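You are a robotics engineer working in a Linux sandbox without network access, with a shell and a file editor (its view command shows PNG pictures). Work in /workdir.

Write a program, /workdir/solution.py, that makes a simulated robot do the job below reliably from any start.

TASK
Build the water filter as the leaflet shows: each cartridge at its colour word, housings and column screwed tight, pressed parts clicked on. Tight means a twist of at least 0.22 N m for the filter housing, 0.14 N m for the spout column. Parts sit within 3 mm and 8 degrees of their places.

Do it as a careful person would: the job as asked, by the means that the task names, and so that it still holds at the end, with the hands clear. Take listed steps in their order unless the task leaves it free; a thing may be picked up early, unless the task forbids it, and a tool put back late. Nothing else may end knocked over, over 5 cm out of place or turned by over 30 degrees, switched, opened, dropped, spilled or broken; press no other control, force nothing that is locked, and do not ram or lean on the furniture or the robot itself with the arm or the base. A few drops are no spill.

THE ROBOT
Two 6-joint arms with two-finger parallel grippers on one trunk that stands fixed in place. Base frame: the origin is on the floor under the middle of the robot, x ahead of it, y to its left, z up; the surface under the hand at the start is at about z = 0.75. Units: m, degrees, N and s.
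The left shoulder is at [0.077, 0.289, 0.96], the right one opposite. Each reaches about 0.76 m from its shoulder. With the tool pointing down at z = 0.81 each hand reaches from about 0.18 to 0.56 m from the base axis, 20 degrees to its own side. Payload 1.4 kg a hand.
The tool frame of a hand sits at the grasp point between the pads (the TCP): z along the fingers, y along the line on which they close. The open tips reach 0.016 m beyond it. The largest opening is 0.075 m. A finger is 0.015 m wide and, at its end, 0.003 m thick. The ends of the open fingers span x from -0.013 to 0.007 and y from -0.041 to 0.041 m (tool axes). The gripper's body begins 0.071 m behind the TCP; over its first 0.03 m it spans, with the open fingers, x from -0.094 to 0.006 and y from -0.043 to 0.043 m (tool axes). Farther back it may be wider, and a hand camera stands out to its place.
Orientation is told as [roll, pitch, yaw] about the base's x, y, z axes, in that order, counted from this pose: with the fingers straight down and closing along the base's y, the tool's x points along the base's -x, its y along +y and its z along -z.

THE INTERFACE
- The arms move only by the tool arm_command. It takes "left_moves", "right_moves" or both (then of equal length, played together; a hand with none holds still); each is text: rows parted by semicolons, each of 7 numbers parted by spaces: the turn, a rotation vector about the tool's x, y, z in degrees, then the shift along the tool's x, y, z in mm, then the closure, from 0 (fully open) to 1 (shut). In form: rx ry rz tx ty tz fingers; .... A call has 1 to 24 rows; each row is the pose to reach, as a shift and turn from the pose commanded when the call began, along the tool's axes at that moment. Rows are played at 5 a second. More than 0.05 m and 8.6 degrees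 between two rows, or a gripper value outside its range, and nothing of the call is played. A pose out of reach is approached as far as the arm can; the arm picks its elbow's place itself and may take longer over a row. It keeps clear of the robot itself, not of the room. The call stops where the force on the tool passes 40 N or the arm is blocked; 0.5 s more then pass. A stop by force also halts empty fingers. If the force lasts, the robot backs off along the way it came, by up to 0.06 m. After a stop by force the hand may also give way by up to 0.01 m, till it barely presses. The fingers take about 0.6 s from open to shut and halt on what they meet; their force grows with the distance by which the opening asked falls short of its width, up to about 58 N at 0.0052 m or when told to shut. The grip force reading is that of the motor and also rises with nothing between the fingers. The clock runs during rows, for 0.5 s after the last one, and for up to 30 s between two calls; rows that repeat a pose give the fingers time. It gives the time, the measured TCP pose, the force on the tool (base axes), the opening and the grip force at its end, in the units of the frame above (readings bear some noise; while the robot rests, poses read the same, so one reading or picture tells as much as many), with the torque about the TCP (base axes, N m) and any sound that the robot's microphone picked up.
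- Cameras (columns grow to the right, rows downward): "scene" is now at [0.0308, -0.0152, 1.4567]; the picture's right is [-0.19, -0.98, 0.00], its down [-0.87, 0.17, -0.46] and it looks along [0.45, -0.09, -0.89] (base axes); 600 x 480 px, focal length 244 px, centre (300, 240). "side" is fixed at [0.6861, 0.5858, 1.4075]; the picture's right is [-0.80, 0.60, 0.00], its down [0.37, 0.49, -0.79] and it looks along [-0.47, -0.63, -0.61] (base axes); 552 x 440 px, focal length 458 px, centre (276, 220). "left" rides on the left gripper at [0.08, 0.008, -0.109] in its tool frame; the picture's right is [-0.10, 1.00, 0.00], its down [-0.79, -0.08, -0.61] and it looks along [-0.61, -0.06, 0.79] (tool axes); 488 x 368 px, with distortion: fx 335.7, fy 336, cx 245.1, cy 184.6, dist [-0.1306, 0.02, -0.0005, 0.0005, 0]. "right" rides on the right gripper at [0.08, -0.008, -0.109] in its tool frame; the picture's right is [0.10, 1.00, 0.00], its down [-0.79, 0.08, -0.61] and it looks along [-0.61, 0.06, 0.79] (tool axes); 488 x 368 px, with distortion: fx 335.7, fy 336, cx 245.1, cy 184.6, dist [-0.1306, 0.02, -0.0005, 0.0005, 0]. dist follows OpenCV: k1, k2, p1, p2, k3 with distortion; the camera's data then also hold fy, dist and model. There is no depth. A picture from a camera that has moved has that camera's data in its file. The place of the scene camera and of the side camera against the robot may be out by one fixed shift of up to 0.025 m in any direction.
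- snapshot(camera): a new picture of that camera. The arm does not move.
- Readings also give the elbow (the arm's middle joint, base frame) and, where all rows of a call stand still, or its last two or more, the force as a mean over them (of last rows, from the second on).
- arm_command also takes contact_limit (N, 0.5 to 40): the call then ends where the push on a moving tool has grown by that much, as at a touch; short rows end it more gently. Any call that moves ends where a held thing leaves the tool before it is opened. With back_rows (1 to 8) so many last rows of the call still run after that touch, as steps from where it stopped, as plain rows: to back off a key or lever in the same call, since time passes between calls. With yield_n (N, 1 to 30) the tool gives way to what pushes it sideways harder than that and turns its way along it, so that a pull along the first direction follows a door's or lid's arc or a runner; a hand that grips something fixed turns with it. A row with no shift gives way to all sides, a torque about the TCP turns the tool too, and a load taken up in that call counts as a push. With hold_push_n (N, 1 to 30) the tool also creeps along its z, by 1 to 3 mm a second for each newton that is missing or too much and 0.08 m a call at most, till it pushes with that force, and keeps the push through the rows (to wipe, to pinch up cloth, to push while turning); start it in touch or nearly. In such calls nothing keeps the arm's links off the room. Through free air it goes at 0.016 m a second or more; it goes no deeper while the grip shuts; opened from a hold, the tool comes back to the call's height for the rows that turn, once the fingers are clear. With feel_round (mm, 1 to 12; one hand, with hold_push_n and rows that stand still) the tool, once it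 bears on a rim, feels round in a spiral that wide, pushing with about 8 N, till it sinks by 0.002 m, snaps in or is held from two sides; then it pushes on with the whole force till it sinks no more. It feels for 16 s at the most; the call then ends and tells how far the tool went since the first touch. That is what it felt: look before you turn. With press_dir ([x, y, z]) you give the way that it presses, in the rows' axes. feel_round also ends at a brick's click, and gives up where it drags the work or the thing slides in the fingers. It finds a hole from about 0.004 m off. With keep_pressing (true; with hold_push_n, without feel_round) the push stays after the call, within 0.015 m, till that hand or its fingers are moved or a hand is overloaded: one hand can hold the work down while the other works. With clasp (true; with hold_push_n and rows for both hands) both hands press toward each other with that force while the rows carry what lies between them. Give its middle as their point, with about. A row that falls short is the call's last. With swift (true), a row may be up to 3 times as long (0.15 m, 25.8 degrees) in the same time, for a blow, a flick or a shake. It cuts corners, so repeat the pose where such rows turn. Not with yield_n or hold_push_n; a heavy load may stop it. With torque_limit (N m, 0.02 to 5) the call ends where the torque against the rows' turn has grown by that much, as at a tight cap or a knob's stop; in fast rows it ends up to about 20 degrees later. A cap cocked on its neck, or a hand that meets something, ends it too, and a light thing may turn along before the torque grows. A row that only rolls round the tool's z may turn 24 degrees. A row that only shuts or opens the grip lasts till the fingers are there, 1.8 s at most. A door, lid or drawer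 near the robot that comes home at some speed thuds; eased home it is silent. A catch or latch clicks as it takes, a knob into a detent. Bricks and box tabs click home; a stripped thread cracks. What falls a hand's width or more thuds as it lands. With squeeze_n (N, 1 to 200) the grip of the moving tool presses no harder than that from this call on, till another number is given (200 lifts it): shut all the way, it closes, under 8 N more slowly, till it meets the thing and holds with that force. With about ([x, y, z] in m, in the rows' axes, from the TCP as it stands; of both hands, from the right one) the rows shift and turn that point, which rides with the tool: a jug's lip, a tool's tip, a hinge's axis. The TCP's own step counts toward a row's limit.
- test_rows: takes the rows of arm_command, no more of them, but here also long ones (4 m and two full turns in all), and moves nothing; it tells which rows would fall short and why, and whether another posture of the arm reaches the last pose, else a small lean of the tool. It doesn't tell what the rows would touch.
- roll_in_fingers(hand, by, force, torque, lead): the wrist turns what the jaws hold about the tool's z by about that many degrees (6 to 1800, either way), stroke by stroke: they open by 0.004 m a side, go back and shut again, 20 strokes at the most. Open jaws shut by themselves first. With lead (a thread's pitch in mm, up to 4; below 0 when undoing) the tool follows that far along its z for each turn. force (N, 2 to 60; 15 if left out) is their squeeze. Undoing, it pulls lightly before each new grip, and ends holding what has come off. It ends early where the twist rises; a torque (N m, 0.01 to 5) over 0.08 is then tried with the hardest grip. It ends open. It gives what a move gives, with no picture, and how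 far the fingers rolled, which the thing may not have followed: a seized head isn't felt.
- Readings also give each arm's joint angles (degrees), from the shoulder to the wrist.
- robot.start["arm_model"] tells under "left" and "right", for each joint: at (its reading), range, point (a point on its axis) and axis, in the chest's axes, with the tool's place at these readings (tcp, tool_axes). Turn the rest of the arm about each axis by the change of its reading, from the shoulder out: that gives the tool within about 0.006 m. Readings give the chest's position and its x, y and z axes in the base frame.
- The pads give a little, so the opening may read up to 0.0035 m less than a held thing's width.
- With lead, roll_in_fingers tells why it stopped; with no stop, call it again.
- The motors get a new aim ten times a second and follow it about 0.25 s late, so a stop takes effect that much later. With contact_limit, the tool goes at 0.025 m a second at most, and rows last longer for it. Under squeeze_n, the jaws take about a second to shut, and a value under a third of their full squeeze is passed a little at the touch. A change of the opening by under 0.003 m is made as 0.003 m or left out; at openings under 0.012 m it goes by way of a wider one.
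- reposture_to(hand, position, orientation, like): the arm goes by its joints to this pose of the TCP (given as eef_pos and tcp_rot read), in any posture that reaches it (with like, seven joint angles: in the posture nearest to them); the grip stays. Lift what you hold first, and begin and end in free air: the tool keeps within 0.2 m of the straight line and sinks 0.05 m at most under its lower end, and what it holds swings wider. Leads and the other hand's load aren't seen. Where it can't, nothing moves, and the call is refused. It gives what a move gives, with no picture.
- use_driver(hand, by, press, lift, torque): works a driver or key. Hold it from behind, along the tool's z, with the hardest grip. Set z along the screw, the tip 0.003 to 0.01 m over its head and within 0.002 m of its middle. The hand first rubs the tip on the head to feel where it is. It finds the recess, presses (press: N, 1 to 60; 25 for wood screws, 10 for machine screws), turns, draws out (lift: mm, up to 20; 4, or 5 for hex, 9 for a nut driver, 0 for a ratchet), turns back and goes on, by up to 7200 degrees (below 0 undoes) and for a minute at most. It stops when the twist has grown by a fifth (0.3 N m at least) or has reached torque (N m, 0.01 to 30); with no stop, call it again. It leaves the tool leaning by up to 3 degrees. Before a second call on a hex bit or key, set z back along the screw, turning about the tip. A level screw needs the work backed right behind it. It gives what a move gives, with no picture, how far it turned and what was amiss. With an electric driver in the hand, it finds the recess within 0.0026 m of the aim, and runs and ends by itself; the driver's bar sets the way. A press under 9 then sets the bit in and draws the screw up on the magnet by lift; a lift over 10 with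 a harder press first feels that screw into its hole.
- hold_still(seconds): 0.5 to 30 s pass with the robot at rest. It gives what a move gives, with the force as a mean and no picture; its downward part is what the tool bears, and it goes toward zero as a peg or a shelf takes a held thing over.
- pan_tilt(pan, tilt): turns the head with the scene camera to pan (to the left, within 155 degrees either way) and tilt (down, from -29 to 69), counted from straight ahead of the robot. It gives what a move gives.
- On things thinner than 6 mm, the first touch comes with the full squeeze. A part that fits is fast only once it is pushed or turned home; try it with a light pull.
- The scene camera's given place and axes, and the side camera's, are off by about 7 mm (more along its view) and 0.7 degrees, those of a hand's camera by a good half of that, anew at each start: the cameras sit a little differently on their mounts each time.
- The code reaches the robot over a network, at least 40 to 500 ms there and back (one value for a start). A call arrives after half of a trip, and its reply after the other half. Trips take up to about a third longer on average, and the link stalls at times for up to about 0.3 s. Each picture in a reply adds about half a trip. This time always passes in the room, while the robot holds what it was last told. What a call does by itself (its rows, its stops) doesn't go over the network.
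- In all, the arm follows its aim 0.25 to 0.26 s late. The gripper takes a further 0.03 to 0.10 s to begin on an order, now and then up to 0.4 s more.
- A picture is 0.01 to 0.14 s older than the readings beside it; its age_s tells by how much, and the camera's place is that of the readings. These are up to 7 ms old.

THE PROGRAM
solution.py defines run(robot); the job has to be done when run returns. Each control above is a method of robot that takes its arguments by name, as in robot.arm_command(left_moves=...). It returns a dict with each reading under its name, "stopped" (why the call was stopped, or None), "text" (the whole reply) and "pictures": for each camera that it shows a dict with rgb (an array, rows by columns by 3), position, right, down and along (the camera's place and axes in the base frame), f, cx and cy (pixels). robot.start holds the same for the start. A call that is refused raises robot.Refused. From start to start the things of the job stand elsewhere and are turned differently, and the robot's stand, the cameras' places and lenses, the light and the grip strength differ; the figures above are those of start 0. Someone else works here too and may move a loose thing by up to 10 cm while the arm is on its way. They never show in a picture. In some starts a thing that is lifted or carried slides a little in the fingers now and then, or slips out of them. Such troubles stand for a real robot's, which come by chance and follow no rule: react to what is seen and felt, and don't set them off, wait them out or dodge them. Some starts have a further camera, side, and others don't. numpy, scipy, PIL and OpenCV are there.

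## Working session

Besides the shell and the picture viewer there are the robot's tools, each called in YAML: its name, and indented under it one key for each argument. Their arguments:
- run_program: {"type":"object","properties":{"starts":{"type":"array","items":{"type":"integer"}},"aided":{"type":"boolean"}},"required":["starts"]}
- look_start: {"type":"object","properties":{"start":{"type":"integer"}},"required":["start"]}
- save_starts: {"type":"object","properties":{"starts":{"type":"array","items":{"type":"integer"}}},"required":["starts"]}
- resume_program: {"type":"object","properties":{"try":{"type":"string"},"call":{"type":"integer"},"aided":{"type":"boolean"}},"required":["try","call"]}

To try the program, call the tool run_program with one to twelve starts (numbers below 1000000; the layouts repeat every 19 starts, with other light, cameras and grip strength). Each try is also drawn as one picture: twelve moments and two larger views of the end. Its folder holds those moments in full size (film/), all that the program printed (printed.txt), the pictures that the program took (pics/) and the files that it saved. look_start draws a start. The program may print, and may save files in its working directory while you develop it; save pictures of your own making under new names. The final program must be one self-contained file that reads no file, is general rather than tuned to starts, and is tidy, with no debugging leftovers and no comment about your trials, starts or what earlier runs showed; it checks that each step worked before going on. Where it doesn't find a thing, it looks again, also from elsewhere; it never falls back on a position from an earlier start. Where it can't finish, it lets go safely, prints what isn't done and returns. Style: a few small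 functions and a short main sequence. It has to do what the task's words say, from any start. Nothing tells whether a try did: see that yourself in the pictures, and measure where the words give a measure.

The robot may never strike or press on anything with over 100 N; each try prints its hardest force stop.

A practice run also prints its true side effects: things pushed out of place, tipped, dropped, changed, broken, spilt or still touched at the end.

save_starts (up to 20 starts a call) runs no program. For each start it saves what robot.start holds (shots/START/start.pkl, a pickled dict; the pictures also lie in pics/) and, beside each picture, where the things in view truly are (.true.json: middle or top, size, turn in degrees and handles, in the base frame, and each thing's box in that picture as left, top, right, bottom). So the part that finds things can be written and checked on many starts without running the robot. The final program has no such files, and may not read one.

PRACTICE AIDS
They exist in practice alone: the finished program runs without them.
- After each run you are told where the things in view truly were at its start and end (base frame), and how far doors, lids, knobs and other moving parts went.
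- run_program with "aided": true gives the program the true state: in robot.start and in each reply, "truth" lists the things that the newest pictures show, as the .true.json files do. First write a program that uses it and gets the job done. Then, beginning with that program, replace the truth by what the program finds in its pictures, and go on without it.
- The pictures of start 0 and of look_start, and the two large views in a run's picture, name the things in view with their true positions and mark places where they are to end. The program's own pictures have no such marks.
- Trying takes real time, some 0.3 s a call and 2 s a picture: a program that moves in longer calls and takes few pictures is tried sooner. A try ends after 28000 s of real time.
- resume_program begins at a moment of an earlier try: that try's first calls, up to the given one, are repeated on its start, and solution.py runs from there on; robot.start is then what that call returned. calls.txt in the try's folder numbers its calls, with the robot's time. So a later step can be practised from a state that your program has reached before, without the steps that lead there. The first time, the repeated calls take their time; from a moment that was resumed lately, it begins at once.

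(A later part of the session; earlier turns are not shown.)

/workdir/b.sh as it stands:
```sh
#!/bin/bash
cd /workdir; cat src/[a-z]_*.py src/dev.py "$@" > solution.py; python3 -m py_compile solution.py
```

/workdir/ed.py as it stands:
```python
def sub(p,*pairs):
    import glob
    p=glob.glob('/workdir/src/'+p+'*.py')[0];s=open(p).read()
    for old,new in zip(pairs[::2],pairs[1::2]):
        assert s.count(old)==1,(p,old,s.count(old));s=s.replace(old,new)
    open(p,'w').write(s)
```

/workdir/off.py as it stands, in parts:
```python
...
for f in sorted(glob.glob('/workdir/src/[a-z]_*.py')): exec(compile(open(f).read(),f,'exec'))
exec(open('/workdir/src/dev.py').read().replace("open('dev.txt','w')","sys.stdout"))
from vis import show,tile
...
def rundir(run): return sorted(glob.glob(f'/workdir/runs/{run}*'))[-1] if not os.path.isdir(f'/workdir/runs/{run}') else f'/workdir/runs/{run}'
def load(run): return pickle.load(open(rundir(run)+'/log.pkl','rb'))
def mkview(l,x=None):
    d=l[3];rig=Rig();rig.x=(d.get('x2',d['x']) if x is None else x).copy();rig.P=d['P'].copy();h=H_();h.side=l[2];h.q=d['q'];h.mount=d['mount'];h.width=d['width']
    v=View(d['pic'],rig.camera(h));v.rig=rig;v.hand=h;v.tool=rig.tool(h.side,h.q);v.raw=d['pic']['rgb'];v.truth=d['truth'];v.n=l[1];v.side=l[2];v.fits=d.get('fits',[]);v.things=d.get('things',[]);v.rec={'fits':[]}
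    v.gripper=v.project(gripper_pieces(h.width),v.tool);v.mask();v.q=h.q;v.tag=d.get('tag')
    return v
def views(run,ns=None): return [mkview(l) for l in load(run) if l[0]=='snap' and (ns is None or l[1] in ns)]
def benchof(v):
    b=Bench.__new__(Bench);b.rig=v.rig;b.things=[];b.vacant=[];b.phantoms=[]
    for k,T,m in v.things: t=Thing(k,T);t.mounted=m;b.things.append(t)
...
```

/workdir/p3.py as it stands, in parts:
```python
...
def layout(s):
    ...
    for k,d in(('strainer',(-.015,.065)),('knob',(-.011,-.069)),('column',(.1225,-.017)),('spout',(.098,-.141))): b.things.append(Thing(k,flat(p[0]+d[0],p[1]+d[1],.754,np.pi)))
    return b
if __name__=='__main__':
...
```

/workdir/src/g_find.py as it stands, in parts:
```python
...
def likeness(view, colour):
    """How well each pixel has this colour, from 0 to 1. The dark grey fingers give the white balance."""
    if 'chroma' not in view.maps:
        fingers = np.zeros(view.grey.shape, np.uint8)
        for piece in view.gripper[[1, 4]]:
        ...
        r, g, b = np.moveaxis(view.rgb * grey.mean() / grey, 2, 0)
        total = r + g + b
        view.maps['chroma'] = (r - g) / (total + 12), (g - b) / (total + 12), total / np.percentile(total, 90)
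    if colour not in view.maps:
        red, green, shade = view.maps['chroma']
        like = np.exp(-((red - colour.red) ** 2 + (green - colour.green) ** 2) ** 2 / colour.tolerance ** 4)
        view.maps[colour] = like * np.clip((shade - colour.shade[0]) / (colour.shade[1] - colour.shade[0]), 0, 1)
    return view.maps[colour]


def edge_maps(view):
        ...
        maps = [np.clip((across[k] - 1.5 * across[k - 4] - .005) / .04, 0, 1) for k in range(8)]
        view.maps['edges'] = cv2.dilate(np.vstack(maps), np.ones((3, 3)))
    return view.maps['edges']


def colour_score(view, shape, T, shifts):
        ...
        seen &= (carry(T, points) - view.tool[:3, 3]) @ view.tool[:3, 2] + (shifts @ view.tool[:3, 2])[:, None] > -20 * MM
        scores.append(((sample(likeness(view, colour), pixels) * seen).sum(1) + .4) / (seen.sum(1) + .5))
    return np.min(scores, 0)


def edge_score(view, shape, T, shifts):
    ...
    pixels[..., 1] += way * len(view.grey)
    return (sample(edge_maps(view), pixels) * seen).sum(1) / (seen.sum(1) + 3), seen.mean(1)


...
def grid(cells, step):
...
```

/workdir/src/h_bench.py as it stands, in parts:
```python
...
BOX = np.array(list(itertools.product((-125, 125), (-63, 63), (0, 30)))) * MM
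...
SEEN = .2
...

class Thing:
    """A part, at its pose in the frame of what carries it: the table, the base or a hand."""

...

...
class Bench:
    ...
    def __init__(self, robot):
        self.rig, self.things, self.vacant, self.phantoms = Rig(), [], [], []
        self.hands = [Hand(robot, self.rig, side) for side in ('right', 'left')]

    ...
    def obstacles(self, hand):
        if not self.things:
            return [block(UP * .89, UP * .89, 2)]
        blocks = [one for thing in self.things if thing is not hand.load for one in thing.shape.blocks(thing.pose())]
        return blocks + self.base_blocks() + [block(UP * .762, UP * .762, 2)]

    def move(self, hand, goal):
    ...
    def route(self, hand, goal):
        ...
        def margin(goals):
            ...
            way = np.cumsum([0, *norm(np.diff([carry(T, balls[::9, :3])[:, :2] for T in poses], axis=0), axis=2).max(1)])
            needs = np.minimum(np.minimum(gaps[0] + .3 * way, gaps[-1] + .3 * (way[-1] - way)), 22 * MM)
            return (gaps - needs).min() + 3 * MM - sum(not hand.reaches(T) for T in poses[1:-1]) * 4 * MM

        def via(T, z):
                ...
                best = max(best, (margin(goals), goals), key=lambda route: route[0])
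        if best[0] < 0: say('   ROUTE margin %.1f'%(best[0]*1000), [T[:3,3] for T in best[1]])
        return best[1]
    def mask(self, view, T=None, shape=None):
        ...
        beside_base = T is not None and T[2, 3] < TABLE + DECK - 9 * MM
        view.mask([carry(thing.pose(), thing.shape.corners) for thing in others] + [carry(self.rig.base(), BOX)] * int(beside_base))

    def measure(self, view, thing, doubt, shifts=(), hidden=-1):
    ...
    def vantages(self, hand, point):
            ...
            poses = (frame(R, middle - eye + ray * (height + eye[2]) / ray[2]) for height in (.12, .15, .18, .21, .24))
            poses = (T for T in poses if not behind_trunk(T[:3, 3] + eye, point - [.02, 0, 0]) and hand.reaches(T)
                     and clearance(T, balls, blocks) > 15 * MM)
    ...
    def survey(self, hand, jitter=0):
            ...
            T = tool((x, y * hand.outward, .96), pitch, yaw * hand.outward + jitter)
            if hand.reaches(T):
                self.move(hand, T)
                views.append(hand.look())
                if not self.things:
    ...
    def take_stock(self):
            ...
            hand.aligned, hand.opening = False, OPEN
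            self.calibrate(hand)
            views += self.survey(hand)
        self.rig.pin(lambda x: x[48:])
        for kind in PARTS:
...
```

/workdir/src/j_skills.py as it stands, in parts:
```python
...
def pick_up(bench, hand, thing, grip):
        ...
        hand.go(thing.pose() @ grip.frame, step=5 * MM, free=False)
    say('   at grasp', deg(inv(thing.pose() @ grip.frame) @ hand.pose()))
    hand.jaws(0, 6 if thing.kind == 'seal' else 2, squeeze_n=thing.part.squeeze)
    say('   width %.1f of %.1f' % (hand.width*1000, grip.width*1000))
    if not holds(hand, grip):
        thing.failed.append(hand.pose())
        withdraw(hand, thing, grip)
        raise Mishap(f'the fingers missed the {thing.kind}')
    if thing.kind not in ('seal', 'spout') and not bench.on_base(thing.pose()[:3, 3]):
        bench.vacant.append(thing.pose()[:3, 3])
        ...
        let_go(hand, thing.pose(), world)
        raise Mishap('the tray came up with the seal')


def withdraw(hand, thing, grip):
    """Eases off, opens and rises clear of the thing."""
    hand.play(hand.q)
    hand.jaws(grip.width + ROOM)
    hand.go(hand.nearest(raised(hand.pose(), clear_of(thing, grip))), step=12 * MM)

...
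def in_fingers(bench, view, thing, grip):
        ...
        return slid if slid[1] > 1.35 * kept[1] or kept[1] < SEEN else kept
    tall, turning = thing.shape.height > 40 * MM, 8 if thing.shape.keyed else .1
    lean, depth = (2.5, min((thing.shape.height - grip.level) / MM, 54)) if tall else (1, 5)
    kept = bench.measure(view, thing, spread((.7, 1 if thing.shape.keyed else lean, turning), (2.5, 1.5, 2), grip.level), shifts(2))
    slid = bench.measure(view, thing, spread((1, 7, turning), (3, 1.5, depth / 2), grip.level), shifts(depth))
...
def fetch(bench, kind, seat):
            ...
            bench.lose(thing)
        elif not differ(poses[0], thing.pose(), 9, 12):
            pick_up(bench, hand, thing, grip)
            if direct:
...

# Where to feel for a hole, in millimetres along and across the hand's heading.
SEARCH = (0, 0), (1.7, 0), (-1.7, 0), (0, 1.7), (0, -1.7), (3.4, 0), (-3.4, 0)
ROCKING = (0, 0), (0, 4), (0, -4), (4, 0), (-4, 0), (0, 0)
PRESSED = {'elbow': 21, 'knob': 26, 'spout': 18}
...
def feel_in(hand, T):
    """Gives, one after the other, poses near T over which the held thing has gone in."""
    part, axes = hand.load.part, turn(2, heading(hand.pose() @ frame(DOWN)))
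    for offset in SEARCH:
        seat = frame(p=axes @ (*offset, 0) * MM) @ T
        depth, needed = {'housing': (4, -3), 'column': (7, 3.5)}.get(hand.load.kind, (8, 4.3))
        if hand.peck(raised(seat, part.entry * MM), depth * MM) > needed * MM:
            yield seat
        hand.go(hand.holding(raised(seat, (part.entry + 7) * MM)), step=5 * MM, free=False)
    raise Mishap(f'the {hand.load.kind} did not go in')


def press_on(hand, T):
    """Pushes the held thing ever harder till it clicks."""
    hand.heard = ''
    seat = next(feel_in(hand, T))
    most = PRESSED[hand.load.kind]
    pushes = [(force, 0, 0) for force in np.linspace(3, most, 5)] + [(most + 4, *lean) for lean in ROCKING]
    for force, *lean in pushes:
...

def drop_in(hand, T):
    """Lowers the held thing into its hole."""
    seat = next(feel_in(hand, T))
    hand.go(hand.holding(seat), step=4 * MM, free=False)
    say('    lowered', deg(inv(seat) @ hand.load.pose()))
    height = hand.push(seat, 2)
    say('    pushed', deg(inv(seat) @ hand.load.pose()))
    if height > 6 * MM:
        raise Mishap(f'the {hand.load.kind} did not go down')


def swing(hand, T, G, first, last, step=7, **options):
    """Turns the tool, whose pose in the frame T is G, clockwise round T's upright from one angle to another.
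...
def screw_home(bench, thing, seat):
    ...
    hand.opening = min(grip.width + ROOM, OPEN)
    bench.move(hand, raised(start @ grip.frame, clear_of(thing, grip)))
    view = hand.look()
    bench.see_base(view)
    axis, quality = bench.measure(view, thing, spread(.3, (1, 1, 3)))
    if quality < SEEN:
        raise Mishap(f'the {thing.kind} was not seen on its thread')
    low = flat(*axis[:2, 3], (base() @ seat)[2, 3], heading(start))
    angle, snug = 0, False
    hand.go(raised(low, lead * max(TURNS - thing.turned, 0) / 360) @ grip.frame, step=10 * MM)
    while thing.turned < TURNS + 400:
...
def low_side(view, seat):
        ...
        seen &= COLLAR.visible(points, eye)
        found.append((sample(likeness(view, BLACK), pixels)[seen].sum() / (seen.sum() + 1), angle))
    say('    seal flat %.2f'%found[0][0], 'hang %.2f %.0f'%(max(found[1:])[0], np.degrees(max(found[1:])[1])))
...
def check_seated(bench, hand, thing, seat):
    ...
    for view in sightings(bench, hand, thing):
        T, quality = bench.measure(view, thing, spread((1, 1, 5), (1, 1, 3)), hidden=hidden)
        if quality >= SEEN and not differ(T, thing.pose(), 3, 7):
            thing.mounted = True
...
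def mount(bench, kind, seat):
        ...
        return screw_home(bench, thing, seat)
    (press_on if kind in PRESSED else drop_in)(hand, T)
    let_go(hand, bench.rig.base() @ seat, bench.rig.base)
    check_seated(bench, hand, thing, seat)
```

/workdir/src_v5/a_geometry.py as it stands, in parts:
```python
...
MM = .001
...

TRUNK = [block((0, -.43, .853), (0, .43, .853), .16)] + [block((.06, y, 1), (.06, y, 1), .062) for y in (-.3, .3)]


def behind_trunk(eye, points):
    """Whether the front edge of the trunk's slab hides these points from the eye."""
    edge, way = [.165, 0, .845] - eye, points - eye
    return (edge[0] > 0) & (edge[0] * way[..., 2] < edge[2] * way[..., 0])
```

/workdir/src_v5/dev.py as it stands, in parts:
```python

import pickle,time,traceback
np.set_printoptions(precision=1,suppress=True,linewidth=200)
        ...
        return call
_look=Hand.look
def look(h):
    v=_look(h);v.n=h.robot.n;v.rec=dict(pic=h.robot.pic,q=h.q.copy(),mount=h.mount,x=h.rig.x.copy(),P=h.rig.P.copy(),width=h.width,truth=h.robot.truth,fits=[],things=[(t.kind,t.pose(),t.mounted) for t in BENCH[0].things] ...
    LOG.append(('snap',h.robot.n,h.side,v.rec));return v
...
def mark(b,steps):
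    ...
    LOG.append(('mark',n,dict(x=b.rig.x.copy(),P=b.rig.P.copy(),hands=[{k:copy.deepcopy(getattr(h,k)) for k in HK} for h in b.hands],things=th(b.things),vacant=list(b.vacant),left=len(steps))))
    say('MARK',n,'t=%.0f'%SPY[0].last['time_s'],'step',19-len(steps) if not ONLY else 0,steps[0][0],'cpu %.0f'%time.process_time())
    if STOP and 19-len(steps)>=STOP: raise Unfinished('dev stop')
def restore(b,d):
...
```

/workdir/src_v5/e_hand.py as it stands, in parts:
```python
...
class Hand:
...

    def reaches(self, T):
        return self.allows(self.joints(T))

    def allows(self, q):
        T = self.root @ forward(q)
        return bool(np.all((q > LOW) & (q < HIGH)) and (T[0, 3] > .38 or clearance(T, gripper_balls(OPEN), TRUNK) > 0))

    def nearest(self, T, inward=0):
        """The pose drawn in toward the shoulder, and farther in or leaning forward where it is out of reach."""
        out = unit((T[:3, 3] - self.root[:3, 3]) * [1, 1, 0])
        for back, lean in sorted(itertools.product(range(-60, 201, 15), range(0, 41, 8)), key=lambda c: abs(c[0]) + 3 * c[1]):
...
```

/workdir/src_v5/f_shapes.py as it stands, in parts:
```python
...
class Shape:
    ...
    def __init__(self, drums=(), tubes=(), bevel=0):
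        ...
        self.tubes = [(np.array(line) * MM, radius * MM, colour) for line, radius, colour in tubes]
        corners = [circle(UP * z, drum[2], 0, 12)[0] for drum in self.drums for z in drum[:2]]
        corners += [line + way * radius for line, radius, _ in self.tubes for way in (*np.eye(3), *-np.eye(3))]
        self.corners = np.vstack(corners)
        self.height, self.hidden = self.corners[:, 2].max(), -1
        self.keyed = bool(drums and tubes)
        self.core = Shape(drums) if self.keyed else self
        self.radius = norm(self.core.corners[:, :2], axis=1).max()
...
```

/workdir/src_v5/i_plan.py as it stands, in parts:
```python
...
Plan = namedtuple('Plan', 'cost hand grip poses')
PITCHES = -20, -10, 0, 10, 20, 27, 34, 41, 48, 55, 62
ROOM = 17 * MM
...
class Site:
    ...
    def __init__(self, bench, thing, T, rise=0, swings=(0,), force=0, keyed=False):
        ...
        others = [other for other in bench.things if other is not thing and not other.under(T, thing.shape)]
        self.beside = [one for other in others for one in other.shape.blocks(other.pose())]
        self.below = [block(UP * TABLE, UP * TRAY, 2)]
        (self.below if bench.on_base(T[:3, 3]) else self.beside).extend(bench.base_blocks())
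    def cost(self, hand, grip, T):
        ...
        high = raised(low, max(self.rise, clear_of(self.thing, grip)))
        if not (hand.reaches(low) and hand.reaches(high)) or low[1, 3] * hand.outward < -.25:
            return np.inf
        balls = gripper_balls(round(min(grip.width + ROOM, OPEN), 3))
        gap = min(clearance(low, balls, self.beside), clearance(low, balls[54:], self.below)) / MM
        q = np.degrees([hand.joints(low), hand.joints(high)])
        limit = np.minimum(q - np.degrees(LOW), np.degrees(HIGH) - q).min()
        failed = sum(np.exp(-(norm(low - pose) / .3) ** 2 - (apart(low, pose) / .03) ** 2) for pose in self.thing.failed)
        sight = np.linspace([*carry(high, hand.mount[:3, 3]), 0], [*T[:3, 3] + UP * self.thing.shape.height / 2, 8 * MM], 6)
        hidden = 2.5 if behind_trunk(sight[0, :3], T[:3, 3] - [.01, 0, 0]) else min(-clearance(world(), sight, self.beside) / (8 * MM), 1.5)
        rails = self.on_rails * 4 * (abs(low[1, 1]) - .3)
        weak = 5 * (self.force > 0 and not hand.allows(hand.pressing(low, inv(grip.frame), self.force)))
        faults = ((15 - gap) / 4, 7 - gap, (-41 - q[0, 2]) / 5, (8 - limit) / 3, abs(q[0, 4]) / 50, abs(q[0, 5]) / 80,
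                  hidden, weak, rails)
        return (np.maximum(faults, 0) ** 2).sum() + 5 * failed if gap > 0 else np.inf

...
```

```bash
cd /workdir; cat > /tmp/e4.py <<'E'
import sys;sys.path.insert(0,'/workdir')
from ed import sub
# route margin under tall loads, see-through masks, keep-out zone
sub('h_','''            needs = np.minimum(np.minimum(gaps[0] + .3 * way, gaps[-1] + .3 * (way[-1] - way)), 22 * MM)
            return (gaps - needs).min() + 3 * MM - sum(not hand.reaches(T) for T in poses[1:-1]) * 4 * MM
''','''            spare = [(gaps - np.minimum(np.minimum(gaps[0] + slope * way, gaps[-1] + slope * (way[-1] - way)), most)).min() + 3 * MM
                     for slope, most in ((.3, 22 * MM), (1.5, 45 * MM))]
            wide = spare[1] / 8 if hand.load and hand.load.shape.tall else 0
            return min(spare[0], wide) - sum(not hand.reaches(T) for T in poses[1:-1]) * 4 * MM
''','''        if best[0] < 0: say(''','''        if best[0] < -4*MM: say(''',
'''        view.mask([carry(thing.pose(), thing.shape.corners) for thing in others] + [carry(self.rig.base(), BOX)] * int(beside_base))
''','''        bodies = [carry(thing.pose(), body) for thing in others for body in thing.shape.bodies]
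        view.mask(bodies + [carry(self.rig.base(), BOX)] * int(beside_base))
''','''        self.rig, self.things, self.vacant, self.phantoms = Rig(), [], [], []
''','''        self.rig, self.things, self.vacant, self.phantoms, self.backdrop = Rig(), [], [], [], []
''','''            return [block(UP * .89, UP * .89, 2)]
''','''            return [block(UP * .89, UP * .89, 2)] + self.backdrop
''','''        return blocks + self.base_blocks() + [block(UP * .762, UP * .762, 2)]
''','''        return blocks + self.base_blocks() + self.backdrop + [block(UP * .762, UP * .762, 2)]
''','''            if hand.reaches(T):
                self.move(hand, T)
                views''','''            if hand.reaches(T) and clearance(T, hand.balls(), self.obstacles(hand)) > 15 * MM:
                self.move(hand, T)
                views''','''            self.calibrate(hand)
''','''            self.calibrate(hand)
            self.backdrop = backdrop(*self.rig.base()[:2, 3])
''','''class Thing:
''','''def backdrop(x, y):
    """The room behind the work that the hands keep out of: for the leaflet's sloping stand and for all that is farther back."""
    slope = [block((x + .17 + .04 * k, y - .14, TABLE), (x + .17 + .04 * k, y - .5, TABLE), .05, .022 * (k + 1)) for k in range(6)]
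    return slope + [block((x + .44, -1, TABLE), (x + .44, 1, TABLE), .2, .5)]


class Thing:
''')
sub('f_','''        corners = [circle(UP * z, drum[2], 0, 12)[0] for drum in self.drums for z in drum[:2]]
        corners += [line + way * radius for line, radius, _ in self.tubes for way in (*np.eye(3), *-np.eye(3))]
        self.corners = np.vstack(corners)
        self.height, self.hidden = self.corners[:, 2].max(), -1
        self.keyed = bool(drums and tubes)
''','''        pieces = [(np.vstack([circle(UP * z, radius, 0, 12)[0] for z in (low, high)]), colour) for low, high, radius, colour in self.drums]
        pieces += [(np.vstack([line[k:k + 4] + way * radius for way in (*np.eye(3), *-np.eye(3))]), colour)
                   for line, radius, colour in self.tubes for k in range(0, len(line) - 1, 3)]
        self.corners = np.vstack([corners for corners, _ in pieces])
        self.bodies = [corners for corners, colour in pieces if colour is not CLEAR]
        self.height, self.hidden = self.corners[:, 2].max(), -1
        self.keyed, self.tall = bool(drums and tubes), self.height > 40 * MM
''')
sub('i_','''        self.beside = [one for other in others for one in other.shape.blocks(other.pose())]
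''','''        self.beside = [one for other in others for one in other.shape.blocks(other.pose())] + bench.backdrop
''')
sub('j_','''    tall, turning = thing.shape.height > 40 * MM, 8 if thing.shape.keyed else .1
    lean, depth = (2.5, min((thing.shape.height - grip.level) / MM, 54)) if tall else (1, 5)
''','''    lean, depth = (2.5, min((thing.shape.height - grip.level) / MM, 54)) if thing.shape.tall else (1, 5)
    turning = 8 if thing.shape.keyed else .1
''','''        raise Mishap('the tray came up with the seal')
''','''        raise Mishap('the tray came up with the seal')
    if thing.shape.tall:
        with contextlib.suppress(Mishap):
            inspect(bench, hand)
    if hand.grip.level > grip.level + 8 * MM:
        say('   SLID %.1f' % ((hand.grip.level-grip.level)*1000))
        hand.go(hand.nearest(raised(hand.pose(), hand.grip.level - grip.level)), step=10 * MM)
''','''    say('   at grasp', deg(inv(thing.pose() @ grip.frame) @ hand.pose()))
    hand.jaws(0, 6 if thing.kind == 'seal' else 2, squeeze_n=thing.part.squeeze)
''','''    say('   at grasp', deg(inv(thing.pose() @ grip.frame) @ hand.pose()))
    if not differ(hand.pose(), thing.pose() @ grip.frame, 9, 8):
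        hand.jaws(0, 6 if thing.kind == 'seal' else 2, squeeze_n=thing.part.squeeze)
''','''        elif not differ(poses[0], thing.pose(), 9, 12):
''','''        elif not differ(poses[0], thing.pose(), 9, 12) and Site(bench, thing, thing.pose()).cost(hand, grip, thing.pose()) < total + 6:
''','''# Where to feel for a hole, in millimetres along and across the hand's heading.
SEARCH = (0, 0), (1.7, 0), (-1.7, 0), (0, 1.7), (0, -1.7), (3.4, 0), (-3.4, 0)
''','''# Where to feel for a hole, along and across the hand's heading.
SEARCH = np.array([(1.7 * (i + j % 2 / 2), 1.5 * j, 0) for i in range(-5, 6) for j in range(-3, 4)]) * MM
''','''    """Gives, one after the other, poses near T over which the held thing has gone in."""
    part, axes = hand.load.part, turn(2, heading(hand.pose() @ frame(DOWN)))
    for offset in SEARCH:
        seat = frame(p=axes @ (*offset, 0) * MM) @ T
        depth, needed = {'housing': (4, -3), 'column': (7, 3.5)}.get(hand.load.kind, (8, 4.3))
        if hand.peck(raised(seat, part.entry * MM), depth * MM) > needed * MM:
            yield seat
        hand.go(hand.holding(raised(seat, (part.entry + 7) * MM)), step=5 * MM, free=False)
    raise Mishap(f'the {hand.load.kind} did not go in')


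def press_on(hand, T):
    """Pushes the held thing ever harder till it clicks."""
    hand.heard = ''
    seat = next(feel_in(hand, T))
''','''    """Gives, one after the other, poses near T over which the held thing seems to go in. As the camera errs most along
    its line of sight, the height at which the rim is felt tells on which side the hole is."""
    part, axes = hand.load.part, turn(2, heading(hand.pose() @ frame(DOWN)))
    depth, needed = {'housing': (4, -7), 'column': (7, 3.3)}.get(hand.load.kind, (8, 3.3))
    offsets, rims = list(SEARCH), []
    for _ in range(14):
        likeliest = np.clip(.85 * (np.median(rims) - .8 * MM), -4 * MM, 4 * MM) if rims and needed > 0 else 0
        offset = offsets.pop(norm(np.subtract(offsets, [likeliest, 0, 0]) * [1, 1.4, 1], axis=1).argmin())
        seat = frame(p=axes @ offset) @ T
        say('     offset', offset[:2]*1000)
        rims.append(hand.peck(raised(seat, part.entry * MM), depth * MM))
        if rims[-1] > needed * MM:
            yield seat
        hand.go(hand.holding(raised(seat, (part.entry + 7) * MM)), step=5 * MM, free=False)
    raise Mishap(f'the {hand.load.kind} did not go in')


def set_in(hand, T):
    """Lowers the held thing onto its seat near the pose T, till it rests there. Gives that seat."""
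    hand.heard = ''
    for seat in feel_in(hand, T):
        hand.go(hand.holding(seat), step=4 * MM, free=False)
        height = hand.push(seat, 2.3)
        say('    pushed', deg(inv(seat) @ hand.load.pose()))
        if height < (hand.load.part.entry / 2 - 1) * MM or 'snap' in hand.heard:
            return seat


def press_on(hand, seat):
    """Pushes the held thing ever harder till it clicks."""
''','''np.linspace(3, most, 5)]''','''np.linspace(3, most, 5)[1:]]''','''def drop_in(hand, T):
    """Lowers the held thing into its hole."""
    seat = next(feel_in(hand, T))
    hand.go(hand.holding(seat), step=4 * MM, free=False)
    say('    lowered', deg(inv(seat) @ hand.load.pose()))
    height = hand.push(seat, 2)
    say('    pushed', deg(inv(seat) @ hand.load.pose()))
    if height > 6 * MM:
        raise Mishap(f'the {hand.load.kind} did not go down')


''','','''    (press_on if kind in PRESSED else drop_in)(hand, T)
''','''    T = set_in(hand, T)
    if kind in PRESSED:
        press_on(hand, T)
''','''    bench.move(hand, raised(start @ grip.frame, clear_of(thing, grip)))
    view = hand.look()
    bench.see_base(view)
    axis, quality = bench.measure(view, thing, spread(.3, (1, 1, 3)))
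    if quality < SEEN:
        raise Mishap(f'the {thing.kind} was not seen on its thread')
    low = flat(*axis[:2, 3], (base() @ seat)[2, 3], heading(start))
    angle, snug = 0, False
''','''    above = raised(start @ grip.frame, clear_of(thing, grip))
    bench.move(hand, above)
    found = (bench.measure(view, thing, spread(.3, (1.5, 1.5, 3)), grid(11, 2 * MM)) for view in sightings(bench, hand, thing))
    axis = next((T for T, quality in found if quality >= SEEN), None)
    low = flat(*(thing.pose() if axis is None else axis)[:2, 3], (base() @ seat)[2, 3], heading(start))
    angle, snug = 0, False
    if differ(hand.pose(), above, 15, 8):
        bench.move(hand, above)
''','''        if not holds(hand, grip):
            raise Mishap(f'the fingers missed the {thing.kind}')
        if snug:''','''        if not holds(hand, grip):
            if axis is None:
                bench.lose(thing)
            raise Mishap(f'the fingers missed the {thing.kind}')
        if snug:''','''spread((1, 1, 5), (1, 1, 3)), hidden=hidden)
        if quality >= SEEN and not differ(T, thing.pose(), 3, 7):''','''spread((1, 1, 8), (1.5, 1.5, 2)), grid(5, 2 * MM), hidden)
        if quality >= SEEN and not differ(T, thing.pose(), 4.5, 7):''')
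# trunk
sub('a_','''TRUNK = [block((0, -.43, .853), (0, .43, .853), .16)] + [block((.06, y, 1), (.06, y, 1), .062) for y in (-.3, .3)]
''','''TRUNK = [block((0, -.4, .861), (0, .4, .861), .163)] + [block((.05, y, 1.01), (.05, y, 1.01), .06) for y in (-.3, .3)]
''','''[.165, 0, .845] - eye''','''[.163, 0, .857] - eye''')
sub('e_','''    def reaches(self, T):
        return self.allows(self.joints(T))

    def allows(self, q):
        T = self.root @ forward(q)
        return bool(np.all((q > LOW) & (q < HIGH)) and (T[0, 3] > .38 or clearance(T, gripper_balls(OPEN), TRUNK) > 0))
''','''    def reaches(self, T):
        return self.room(self.joints(T), max(self.width, self.opening)) > 0

    def room(self, q, width):
        """The gap between the robot's trunk and the hand, opened to this width, at these joint angles if there are such."""
        T = self.root @ forward(q)
        if not np.all((q > LOW) & (q < HIGH)):
            return -1
        return 1 if T[0, 3] > .38 else clearance(T, gripper_balls(round(width, 3))[18:], TRUNK)
''')
sub('i_','''PITCHES = -20,''','''PITCHES = -27, -20,''','''        if not (hand.reaches(low) and hand.reaches(high)) or low[1, 3] * hand.outward < -.25:
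            return np.inf
        balls = gripper_balls(round(min(grip.width + ROOM, OPEN), 3))
        gap = min(clearance(low, balls, self.beside), clearance(low, balls[54:], self.below)) / MM
        q = np.degrees([hand.joints(low), hand.joints(high)])
        limit''','''        q, width = [hand.joints(low), hand.joints(high)], min(grip.width + ROOM, OPEN)
        room = min(hand.room(one, width) for one in q) / MM
        if room <= 0 or low[1, 3] * hand.outward < -.25:
            return np.inf
        balls, q = gripper_balls(round(width, 3)), np.degrees(q)
        gap = min(clearance(low, balls, self.beside), clearance(low, balls[54:], self.below)) / MM
        limit''','''T[:3, 3] - [.01, 0, 0])''','''T[:3, 3] - [self.thing.shape.radius, 0, 0])''',
'''not hand.allows(hand.pressing(low, inv(grip.frame), self.force)))
        faults = ((15 - gap) / 4, 7 - gap,''','''hand.room(hand.pressing(low, inv(grip.frame), self.force), grip.width) <= 0)
        faults = ((15 - gap) / 4, 7 - gap, (10 - room) / 4,''','''+ 5 * failed''','''+ 8 * failed''')
sub('h_','''point - [.02, 0, 0])''','''point - [.025, 0, .015])''')
E
python3 /tmp/e4.py; sed -i 's/b.vacant=\[\];b.phantoms=\[\]/b.vacant=[];b.phantoms=[];b.backdrop=[]/' off.py; sed -i "s/^    return b$/    b.backdrop=backdrop(*b.rig.x[48:50]);return b/" p3.py; ./b.sh; (python3 p3.py 11 0 5 15 4 > /tmp/p3a.txt 2>&1 &  python3 p3.py 1 2 6 7 13 18 > /tmp/p3b.txt 2>&1; wait); cat /tmp/p3a.txt /tmp/p3b.txt
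```

```text
S11 28s sea r l0 p10y29 c1 (1 p27); sea r l0 p10y39 c1 (0 p20); sea r l0 p20y47 c1 (0 p20); ora l l50 p20y-53 c0; bla r l50 p20y39 c0; whi l l50 p20y-39 c0; cap r l4 p-10y-31 c13; cap RELAY l l4 p-20y-79 c17 r l4 p20y39 c0; cap l l4 p-20y-129 c11; hou r l69 p27y59 c0 [r l118 p10y99 140]; hou l l69 p27y-32 c0 [r l118 p10y109 140]; hou l l69 p20y-39 c0 [l l118 p10y31 140]; str l l10 p41y-50 c4; lim l l10 p41y-42 c2; elb RELAY r l14 p0y-25 c15 r l22 p-10y165 c6; col r l42 p34y26 c3 [r l42 p34y61 100]; kno RELAY r l5 p0y-3 c16 r l8 p48y77 c9; spo r l46 p20y0 c1
S0 17s sea r l0 p10y22 c1 (1 p10); sea r l0 p10y34 c1 (0 p20); sea r l0 p20y43 c0 (0 p20); ora l l50 p34y-56 c1; bla l l50 p20y-51 c0; whi l l50 p20y-44 c0; cap r l4 p0y22 c1; cap r l4 p41y34 c3; cap l l4 p0y-134 c3; hou r l69 p27y37 c0 [r l118 p10y92 140]; hou l l69 p27y-36 c1 [r l118 p10y104 140]; hou l l69 p20y-44 c0 [l l118 p20y26 140]; str r l10 p-20y135 c5; lim r l10 p41y49 c3; elb RELAY r l14 p10y65 c13 l l22 p-10y-165 c6; col r l42 p34y34 c2 [r l42 p34y64 120]; kno r l8 p48y84 c15; spo r l46 p20y0 c0
S5 13s sea r l0 p10y50 c1 (0 p20); sea r l0 p10y42 c1 (0 p20); sea r l0 p20y36 c1 (1 p20); whi l l50 p20y-52 c0; bla l l50 p20y-43 c0; ora l l50 p20y-37 c0; cap l l4 p-10y-127 c3; cap l l4 p0y47 c3; cap l l4 p41y-37 c4; hou l l69 p20y-37 c0 [r l118 p10y120 140]; hou l l69 p27y17 c2 [l l118 p20y27 140]; hou l l118 p34y-22 c5 [r l118 p41y106 140]; str r l10 p-20y-37 c4; lim r l10 p41y62 c2; elb RELAY r l14 p0y-55 c13 r l14 p41y83 c5; col r l34 p41y92 c3 [r l42 p34y122 90]; kno r l5 p-20y-61 c5; spo r l46 p20y93 c1
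S15 20s sea r l0 p10y26 c1 (1 p10); sea r l0 p10y35 c1 (0 p20); sea r l0 p20y43 c1 (0 p20); ora l l50 p27y-49 c0; bla l l50 p20y-43 c0; whi l l50 p20y-35 c0; cap r l4 p20y26 c0; cap r l4 p27y35 c0; cap l l4 p10y-35 c1; hou r l69 p41y56 c2 [r l118 p10y96 140]; hou l l69 p27y-28 c0 [r l118 p20y105 140]; hou l l69 p27y-20 c1 [l l118 p20y35 140]; str l l10 p41y-30 c2; lim l l10 p41y-37 c2; elb RELAY r l14 p10y70 c14 l l14 p-20y-165 c7; col r l34 p41y36 c2 [r l42 p41y66 120]; kno r l8 p48y73 c12; spo r l46 p20y0 c0
S4 9s sea r l0 p20y23 c1 (1 p10); sea r l0 p20y32 c1 (1 p20); sea r l0 p20y39 c1 (1 p34); ora l l50 p34y-45 c2; bla l l50 p27y-39 c0; whi l l50 p20y-32 c0; cap r l4 p20y23 c0; cap l l4 p27y-39 c0; cap l l4 p20y-32 c0; hou r l69 p48y38 c3 [r l118 p20y93 140]; hou l l69 p34y-24 c1 [r l118 p41y102 140]; hou l l69 p34y-17 c1 [l l118 p34y38 140]; str l l10 p41y-25 c2; lim r l10 p41y32 c1; elb r l22 p34y30 c8; col r l34 p41y32 c2 [r l42 p34y62 120]; kno r l5 p48y54 c4; spo r l46 p20y0 c0
S1 10s sea r l0 p20y9 c1 (3 p34); sea r l0 p34y17 c6 (3 p41); sea r l0 p48y25 c4 (5 p41); ora r l82 p55y9 c6; bla r l50 p27y17 c0; whi r l50 p41y10 c1; cap r l4 p20y9 c0; cap r l4 p27y17 c0; cap r l4 p41y25 c1; hou r l69 p48y39 c3 [r l118 p34y69 120]; hou r l118 p62y32 c9 [r l118 p48y77 120]; hou l l69 p55y-5 c4 [r l118 p48y65 90]; str r l10 p41y24 c2; lim r l10 p41y0 c1; elb r l14 p41y0 c2; col r l34 p41y30 c2 [r l42 p41y65 120]; kno r l5 p41y8 c1; spo r l46 p20y0 c0
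S2 8s sea r l0 p20y10 c1 (1 p10); sea r l0 p20y19 c1 (1 p20); sea r l0 p34y27 c2 (3 p27); ora r l50 p55y10 c4; bla r l50 p20y19 c0; whi l l50 p34y-38 c1; cap r l4 p20y10 c0; cap r l4 p20y19 c0; cap l l4 p34y-38 c1; hou r l69 p41y40 c2 [r l118 p27y80 140]; hou l l118 p62y-28 c9 [r l118 p41y89 140]; hou l l69 p48y-8 c3 [r l118 p41y87 120]; str r l10 p41y27 c1; lim r l10 p41y1 c1; elb r l14 p41y0 c2; col r l34 p41y31 c2 [r l42 p48y56 110]; kno r l5 p41y8 c1; spo r l46 p20y0 c0
S6 7s sea r l0 p20y4 c1 (1 p10); sea r l0 p20y15 c1 (1 p10); sea r l0 p20y25 c0 (1 p10); ora r l50 p34y4 c1; bla r l50 p20y15 c0; whi r l50 p20y25 c0; cap r l4 p20y4 c0; cap r l4 p20y15 c0; cap r l4 p20y25 c0; hou r l69 p27y19 c0 [r l118 p10y74 140]; hou r l118 p48y30 c7 [r l118 p20y85 140]; hou l l69 p48y-29 c3 [r l118 p27y95 140]; str r l10 p41y23 c3; lim r l10 p41y-4 c1; elb r l22 p41y30 c6; col r l34 p41y26 c2 [r l42 p34y61 120]; kno r l5 p48y47 c3; spo r l46 p20y0 c0
S7 12s sea r l0 p27y8 c1 (4 p41); sea r l0 p34y17 c2 (3 p41); sea r l0 p41y25 c6 (5 p34); ora r l82 p62y8 c8; bla r l50 p27y17 c0; whi r l50 p41y10 c1; cap r l4 p20y8 c0; cap r l4 p27y17 c0; cap l l4 p48y-35 c2; hou r l69 p48y38 c3 [r l118 p41y68 120]; hou RELAY l l69 p27y-28 c12 r l118 p41y32 c6 [r l118 p48y77 120]; hou l l69 p55y-20 c4 [r l118 p55y65 100]; str r l10 p41y23 c2; lim r l10 p41y-1 c1; elb r l14 p41y1 c2; col r l34 p41y29 c2 [r l42 p55y64 120]; kno r l5 p41y7 c1; spo r l46 p20y1 c0
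S13 9s sea r l0 p20y14 c1 (3 p34); sea r l0 p34y22 c2 (3 p41); sea r l0 p34y30 c2 (6 p41); ora l l50 p62y-42 c5; bla r l50 p34y7 c1; whi l l50 p41y-31 c1; cap r l4 p27y14 c0; cap r l4 p34y22 c1; cap l l4 p41y-31 c1; hou r l69 p55y29 c4 [r l118 p41y74 120]; hou l l118 p62y-7 c12 [r l118 p41y72 100]; hou l l69 p55y-1 c4 [l l118 p55y19 100]; str r l10 p41y29 c1; lim r l10 p41y6 c1; elb r l14 p41y0 c2; col r l34 p41y36 c2 [r l42 p34y61 120]; kno r l5 p41y14 c1; spo r l46 p20y0 c0
S18 8s sea r l0 p20y10 c1 (1 p10); sea r l0 p20y19 c4 (1 p20); sea r l0 p20y27 c0 (5 p27); ora r l66 p48y10 c3; bla r l50 p20y19 c0; whi l l50 p34y-38 c1; cap r l4 p20y10 c0; cap r l4 p20y19 c0; cap r l4 p34y27 c1; hou r l69 p34y25 c1 [r l118 p27y80 140]; hou r l118 p48y34 c7 [r l118 p41y89 140]; hou l l69 p48y-8 c3 [r l118 p41y87 120]; str r l10 p41y27 c2; lim r l10 p41y1 c1; elb r l14 p41y0 c2; col r l34 p41y31 c2 [r l42 p48y56 110]; kno r l5 p41y8 c1; spo r l46 p20y0 c0
```

```bash
cd /workdir; ls -la runs/024_start57 runs/024_start68; cat runs/024_start57/printed.txt | tail -5; tail -3 runs/024_start57/dev.txt; (python3 p3.py 3 8 9 10 > /tmp/p3a.txt 2>&1 &  python3 p3.py 12 14 16 17 > /tmp/p3b.txt 2>&1; wait); cat /tmp/p3a.txt /tmp/p3b.txt | sed 's/ l[0-9]* / /g' | tr ';' '\n' | grep -E "^S|c[0-9][0-9]|INF|!!" | tr '\n' ';'
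```

```text
runs/024_start57:
total 112
drwxr-xr-x  4 agent agent  4096 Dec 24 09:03 .
drwxr-xr-x 57 agent agent  4096 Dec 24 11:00 ..
drwxr-xr-x  2 agent agent  4096 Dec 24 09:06 .link
-rw-r--r--  1 agent agent   900 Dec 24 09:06 dev.txt
drwxr-xr-x  2 agent agent  4096 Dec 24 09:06 pics
-rw-r--r--  1 agent agent     0 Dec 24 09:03 printed.txt
-rw-r--r--  1 agent agent 91889 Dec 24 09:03 solution.py

runs/024_start68:
total 91388
drwxr-xr-x  4 agent agent     4096 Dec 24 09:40 .
drwxr-xr-x 57 agent agent     4096 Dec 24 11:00 ..
-rw-r--r--  1 agent agent    10718 Jan  1  1970 calls.txt
-rw-r--r--  1 agent agent     7613 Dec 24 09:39 dev.txt
drwxr-xr-x  2 agent agent     4096 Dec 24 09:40 film
-rw-r--r--  1 agent agent  1241843 Jan  1  1970 film.png
-rw-r--r--  1 agent agent 92184344 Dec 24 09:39 log.pkl
drwxr-xr-x  2 agent agent    16384 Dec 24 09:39 pics
-rw-r--r--  1 agent agent       85 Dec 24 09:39 printed.txt
-rw-r--r--  1 agent agent    91889 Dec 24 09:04 solution.py
  found housing 0.39 [507. 214. 754.] 0
  found housing 0.37 [393. 124. 754.] 0
  found orange cartridge 0.42 [286. 302. 754.] 0
S3 14s sea r p10y17 c1 (1 p10);S8 10s sea r p10y15 c1 (2 p20);S9 12s sea r p20y26 c1 (2 p34);S10 10s sea r p10y11 c1 (1 p10);S12 14s sea r p20y22 c1 (1 p10);S14 14s sea r p27y21 c2 (1 p27);S16 12s sea r p20y22 c1 (1 p10);S17 8s sea r p20y23 c1 (1 p10);
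```

```bash
cd /workdir; for d in runs/024_*; do echo $d $(stat -c %y $d/dev.txt | cut -c12-19) $(tail -1 $d/dev.txt | cut -c1-60) $(ls $d/log.pkl 2>/dev/null); done; free -g; nproc
```

```text
runs/024_start57 09:06:43 found orange cartridge 0.42 [286. 302. 754.] 0
runs/024_start58 09:35:56 END 341 t=800 cpu 105 runs/024_start58/log.pkl
runs/024_start59 09:05:43 cal 5 True [ 0.1 -0.1 0.1 -1.2 -0.4 -0.4]
runs/024_start60 09:05:46 cal 5 True [-0.2 0.1 0. 0.8 -0.9 -0.2]
runs/024_start61 09:36:53 END 465 t=973 cpu 132 runs/024_start61/log.pkl
runs/024_start62 09:18:28 found strainer 0.44 [ 207. -188. 754.] 0
runs/024_start63 09:06:41 found elbow 0.46 [ 306. -452. 754.] 180
runs/024_start64 09:06:37 cal 5 True [-0. 0.1 0.1 0.7 -0.1 -0.5]
runs/024_start65 09:32:00 END 290 t=623 cpu 95 runs/024_start65/log.pkl
runs/024_start66 09:33:01 END 276 t=627 cpu 104 runs/024_start66/log.pkl
runs/024_start67 09:06:57 found housing 0.36 [480. 158. 754.] 0
runs/024_start68 09:39:26 END 473 t=1079 cpu 114 runs/024_start68/log.pkl
               total        used        free      shared  buff/cache   available
Mem:               3           0           3           0           0           3
Swap:              0           0           0
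2
```

```bash
cd /workdir; cat > /tmp/e5.py <<'E'
import sys;sys.path.insert(0,'/workdir')
from ed import sub
sub('g_','''    """How well each pixel has this colour, from 0 to 1. The dark grey fingers give the white balance."""
    if 'chroma' not in view.maps:
''','''    """How well each pixel has this colour, from 0 to 255. The dark grey fingers give the white balance."""
    if colour not in view.maps:
''','''        total = r + g + b
        view.maps['chroma'] = (r - g) / (total + 12), (g - b) / (total + 12), total / np.percentile(total, 90)
    if colour not in view.maps:
        red, green, shade = view.maps['chroma']
''','''        total = r + g + b
        red, green, shade = (r - g) / (total + 12), (g - b) / (total + 12), total / np.percentile(total[::3, ::3], 90)
''','''        view.maps[colour] = like * np.clip((shade - colour.shade[0]) / (colour.shade[1] - colour.shade[0]), 0, 1)
''','''        view.maps[colour] = np.uint8(255 * like * np.clip((shade - colour.shade[0]) / (colour.shade[1] - colour.shade[0]), 0, 1))
''','''cv2.dilate(np.vstack(maps), np.ones((3, 3)))''','''cv2.dilate(np.uint8(255 * np.vstack(maps)), np.ones((3, 3)))''',
'''* seen).sum(1) + .4)''','''* seen).sum(1) / 255 + .4)''','''pixels) * seen).sum(1) / (seen.sum(1) + 3)''','''pixels) * seen).sum(1) / 255 / (seen.sum(1) + 3)''')
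sub('j_','''pixels)[seen].sum() / (seen.sum() + 1)''','''pixels)[seen].sum() / 255 / (seen.sum() + 1)''')
s=open('/workdir/src/dev.py').read()
s=s.replace("v.rec=dict(pic=h.robot.pic,","p=dict(h.robot.pic);rgb=p.pop('rgb');p['at']=_rgb.tell(),rgb.shape;_rgb.write(np.ascontiguousarray(rgb).tobytes());_rgb.flush();v.rec=dict(pic=p,")
s=s.replace("_look=Hand.look","_look=Hand.look;_rgb=open('rgb.bin','wb')").replace("'cpu %.0f'%time.process_time())\n    if BLOB: LOG","'cpu %.0f'%time.process_time(),'rss',resource.getrusage(0).ru_maxrss//1000)\n    if BLOB: LOG").replace("import pickle,","import resource,pickle,")
open('/workdir/src/dev.py','w').write(s)
s=open('/workdir/off.py').read()
s=s.replace('''"sys.stdout"))''','''"sys.stdout").replace("open('rgb.bin','wb')","None"))''').replace("def load(run): return pickle.load(open(rundir(run)+'/log.pkl','rb'))","""def load(run):
    L=pickle.load(open(rundir(run)+'/log.pkl','rb'))
    if os.path.exists(rundir(run)+'/rgb.bin'):
        m=np.memmap(rundir(run)+'/rgb.bin',np.uint8,'r')
        for l in L:
            if l[0]=='snap': a,sh=l[3]['pic']['at'];l[3]['pic']['rgb']=np.asarray(m[a:a+np.prod(sh)]).reshape(sh)
    return L""")
open('/workdir/off.py','w').write(s)
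E
python3 /tmp/e5.py; grep -n "likeness(" src/*.py | cut -c1-150; cat t13.py; python3 t31.py 025_start107 | grep -v "^    #" | cut -c1-150
```

```text
src/c_view.py:148:    def likeness(patch, template):
src/c_view.py:156:    socket = likeness(rims, np.interp(radius, (19.5, 20.5, 22.5, 23.5), (0, 1, 1, .5)))
src/c_view.py:157:    port = likeness(rims, np.interp(radius[14:-14, 14:-14], (6.5, 7.5, 10, 11), (0, 1, 1, .6)))
src/c_view.py:161:        maps = [likeness(spun(deck, degrees), word) * share for word, share in zip(words, (1, 1, 1, .5, .5))]
src/g_find.py:4:def likeness(view, colour):
src/g_find.py:36:        scores.append(((sample(likeness(view, colour), pixels) * seen).sum(1) / 255 + .4) / (seen.sum(1) + .5))
src/j_skills.py:347:        found.append((sample(likeness(view, BLACK), pixels)[seen].sum() / 255 / (seen.sum() + 1), angle))
from off import *
run=sys.argv[1];last={}
for l in load(run):
    if l[0]=='snap':
        for t in l[3]['truth']:
            if any(k in t['name'] for k in sys.argv[2:]):
                s=(tuple(t['centre']),t['tilt'])
                if last.get(t['name'],(0,0))[0]!=s: print(l[1],'(prev seen %s)'%last.get(t['name'],(0,0))[1],t['name'],s)
                last[t['name']]=(s,l[1])
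107 217 black c p27 y-39 lv51 q0.37 e0.46 l0.33 [ 0. -1. -4.] r0.1 | q0.53 e0.61 l0.55 [  0.  -2. -27.] r0.9 SLID truth (array([-4., -7.,  2.]), 1) 0.
107 262 black c p26 y-68 lv52 q0.35 e0.45 l0.35 [ 0. -1.  0.] r-0.8 | q0.45 e0.62 l0.61 [  1.  -2. -26.] r0.1 SLID truth (array([-5., -8.,  3.]), 0) 0
107 304 black c p29 y9 lv51 q0.33 e0.41 l0.33 [-0. -0. -1.] r1.8 | q0.64 e0.70 l0.61 [  1.   2. -25.] r0.8 SLID truth (array([  2., -10.,   0.]), 4) 0
107 320 black c p27 y-8 lv51 q0.49 e0.61 l0.65 [-4. -0. -3.] r1.5 | q0.49 e0.61 l0.65 [-4. -0. -4.] r1.5  truth (array([-1., -8., -0.]), 0) 0.3s
107 369 black c p28 y-83 lv53 q0.62 e0.77 l0.67 [ 2. -7. -1.] r-1.3 | q0.62 e0.77 l0.66 [ 2. -7. -1.] r-1.3  truth (array([-5., -9., -0.]), 1) 0.2s
```

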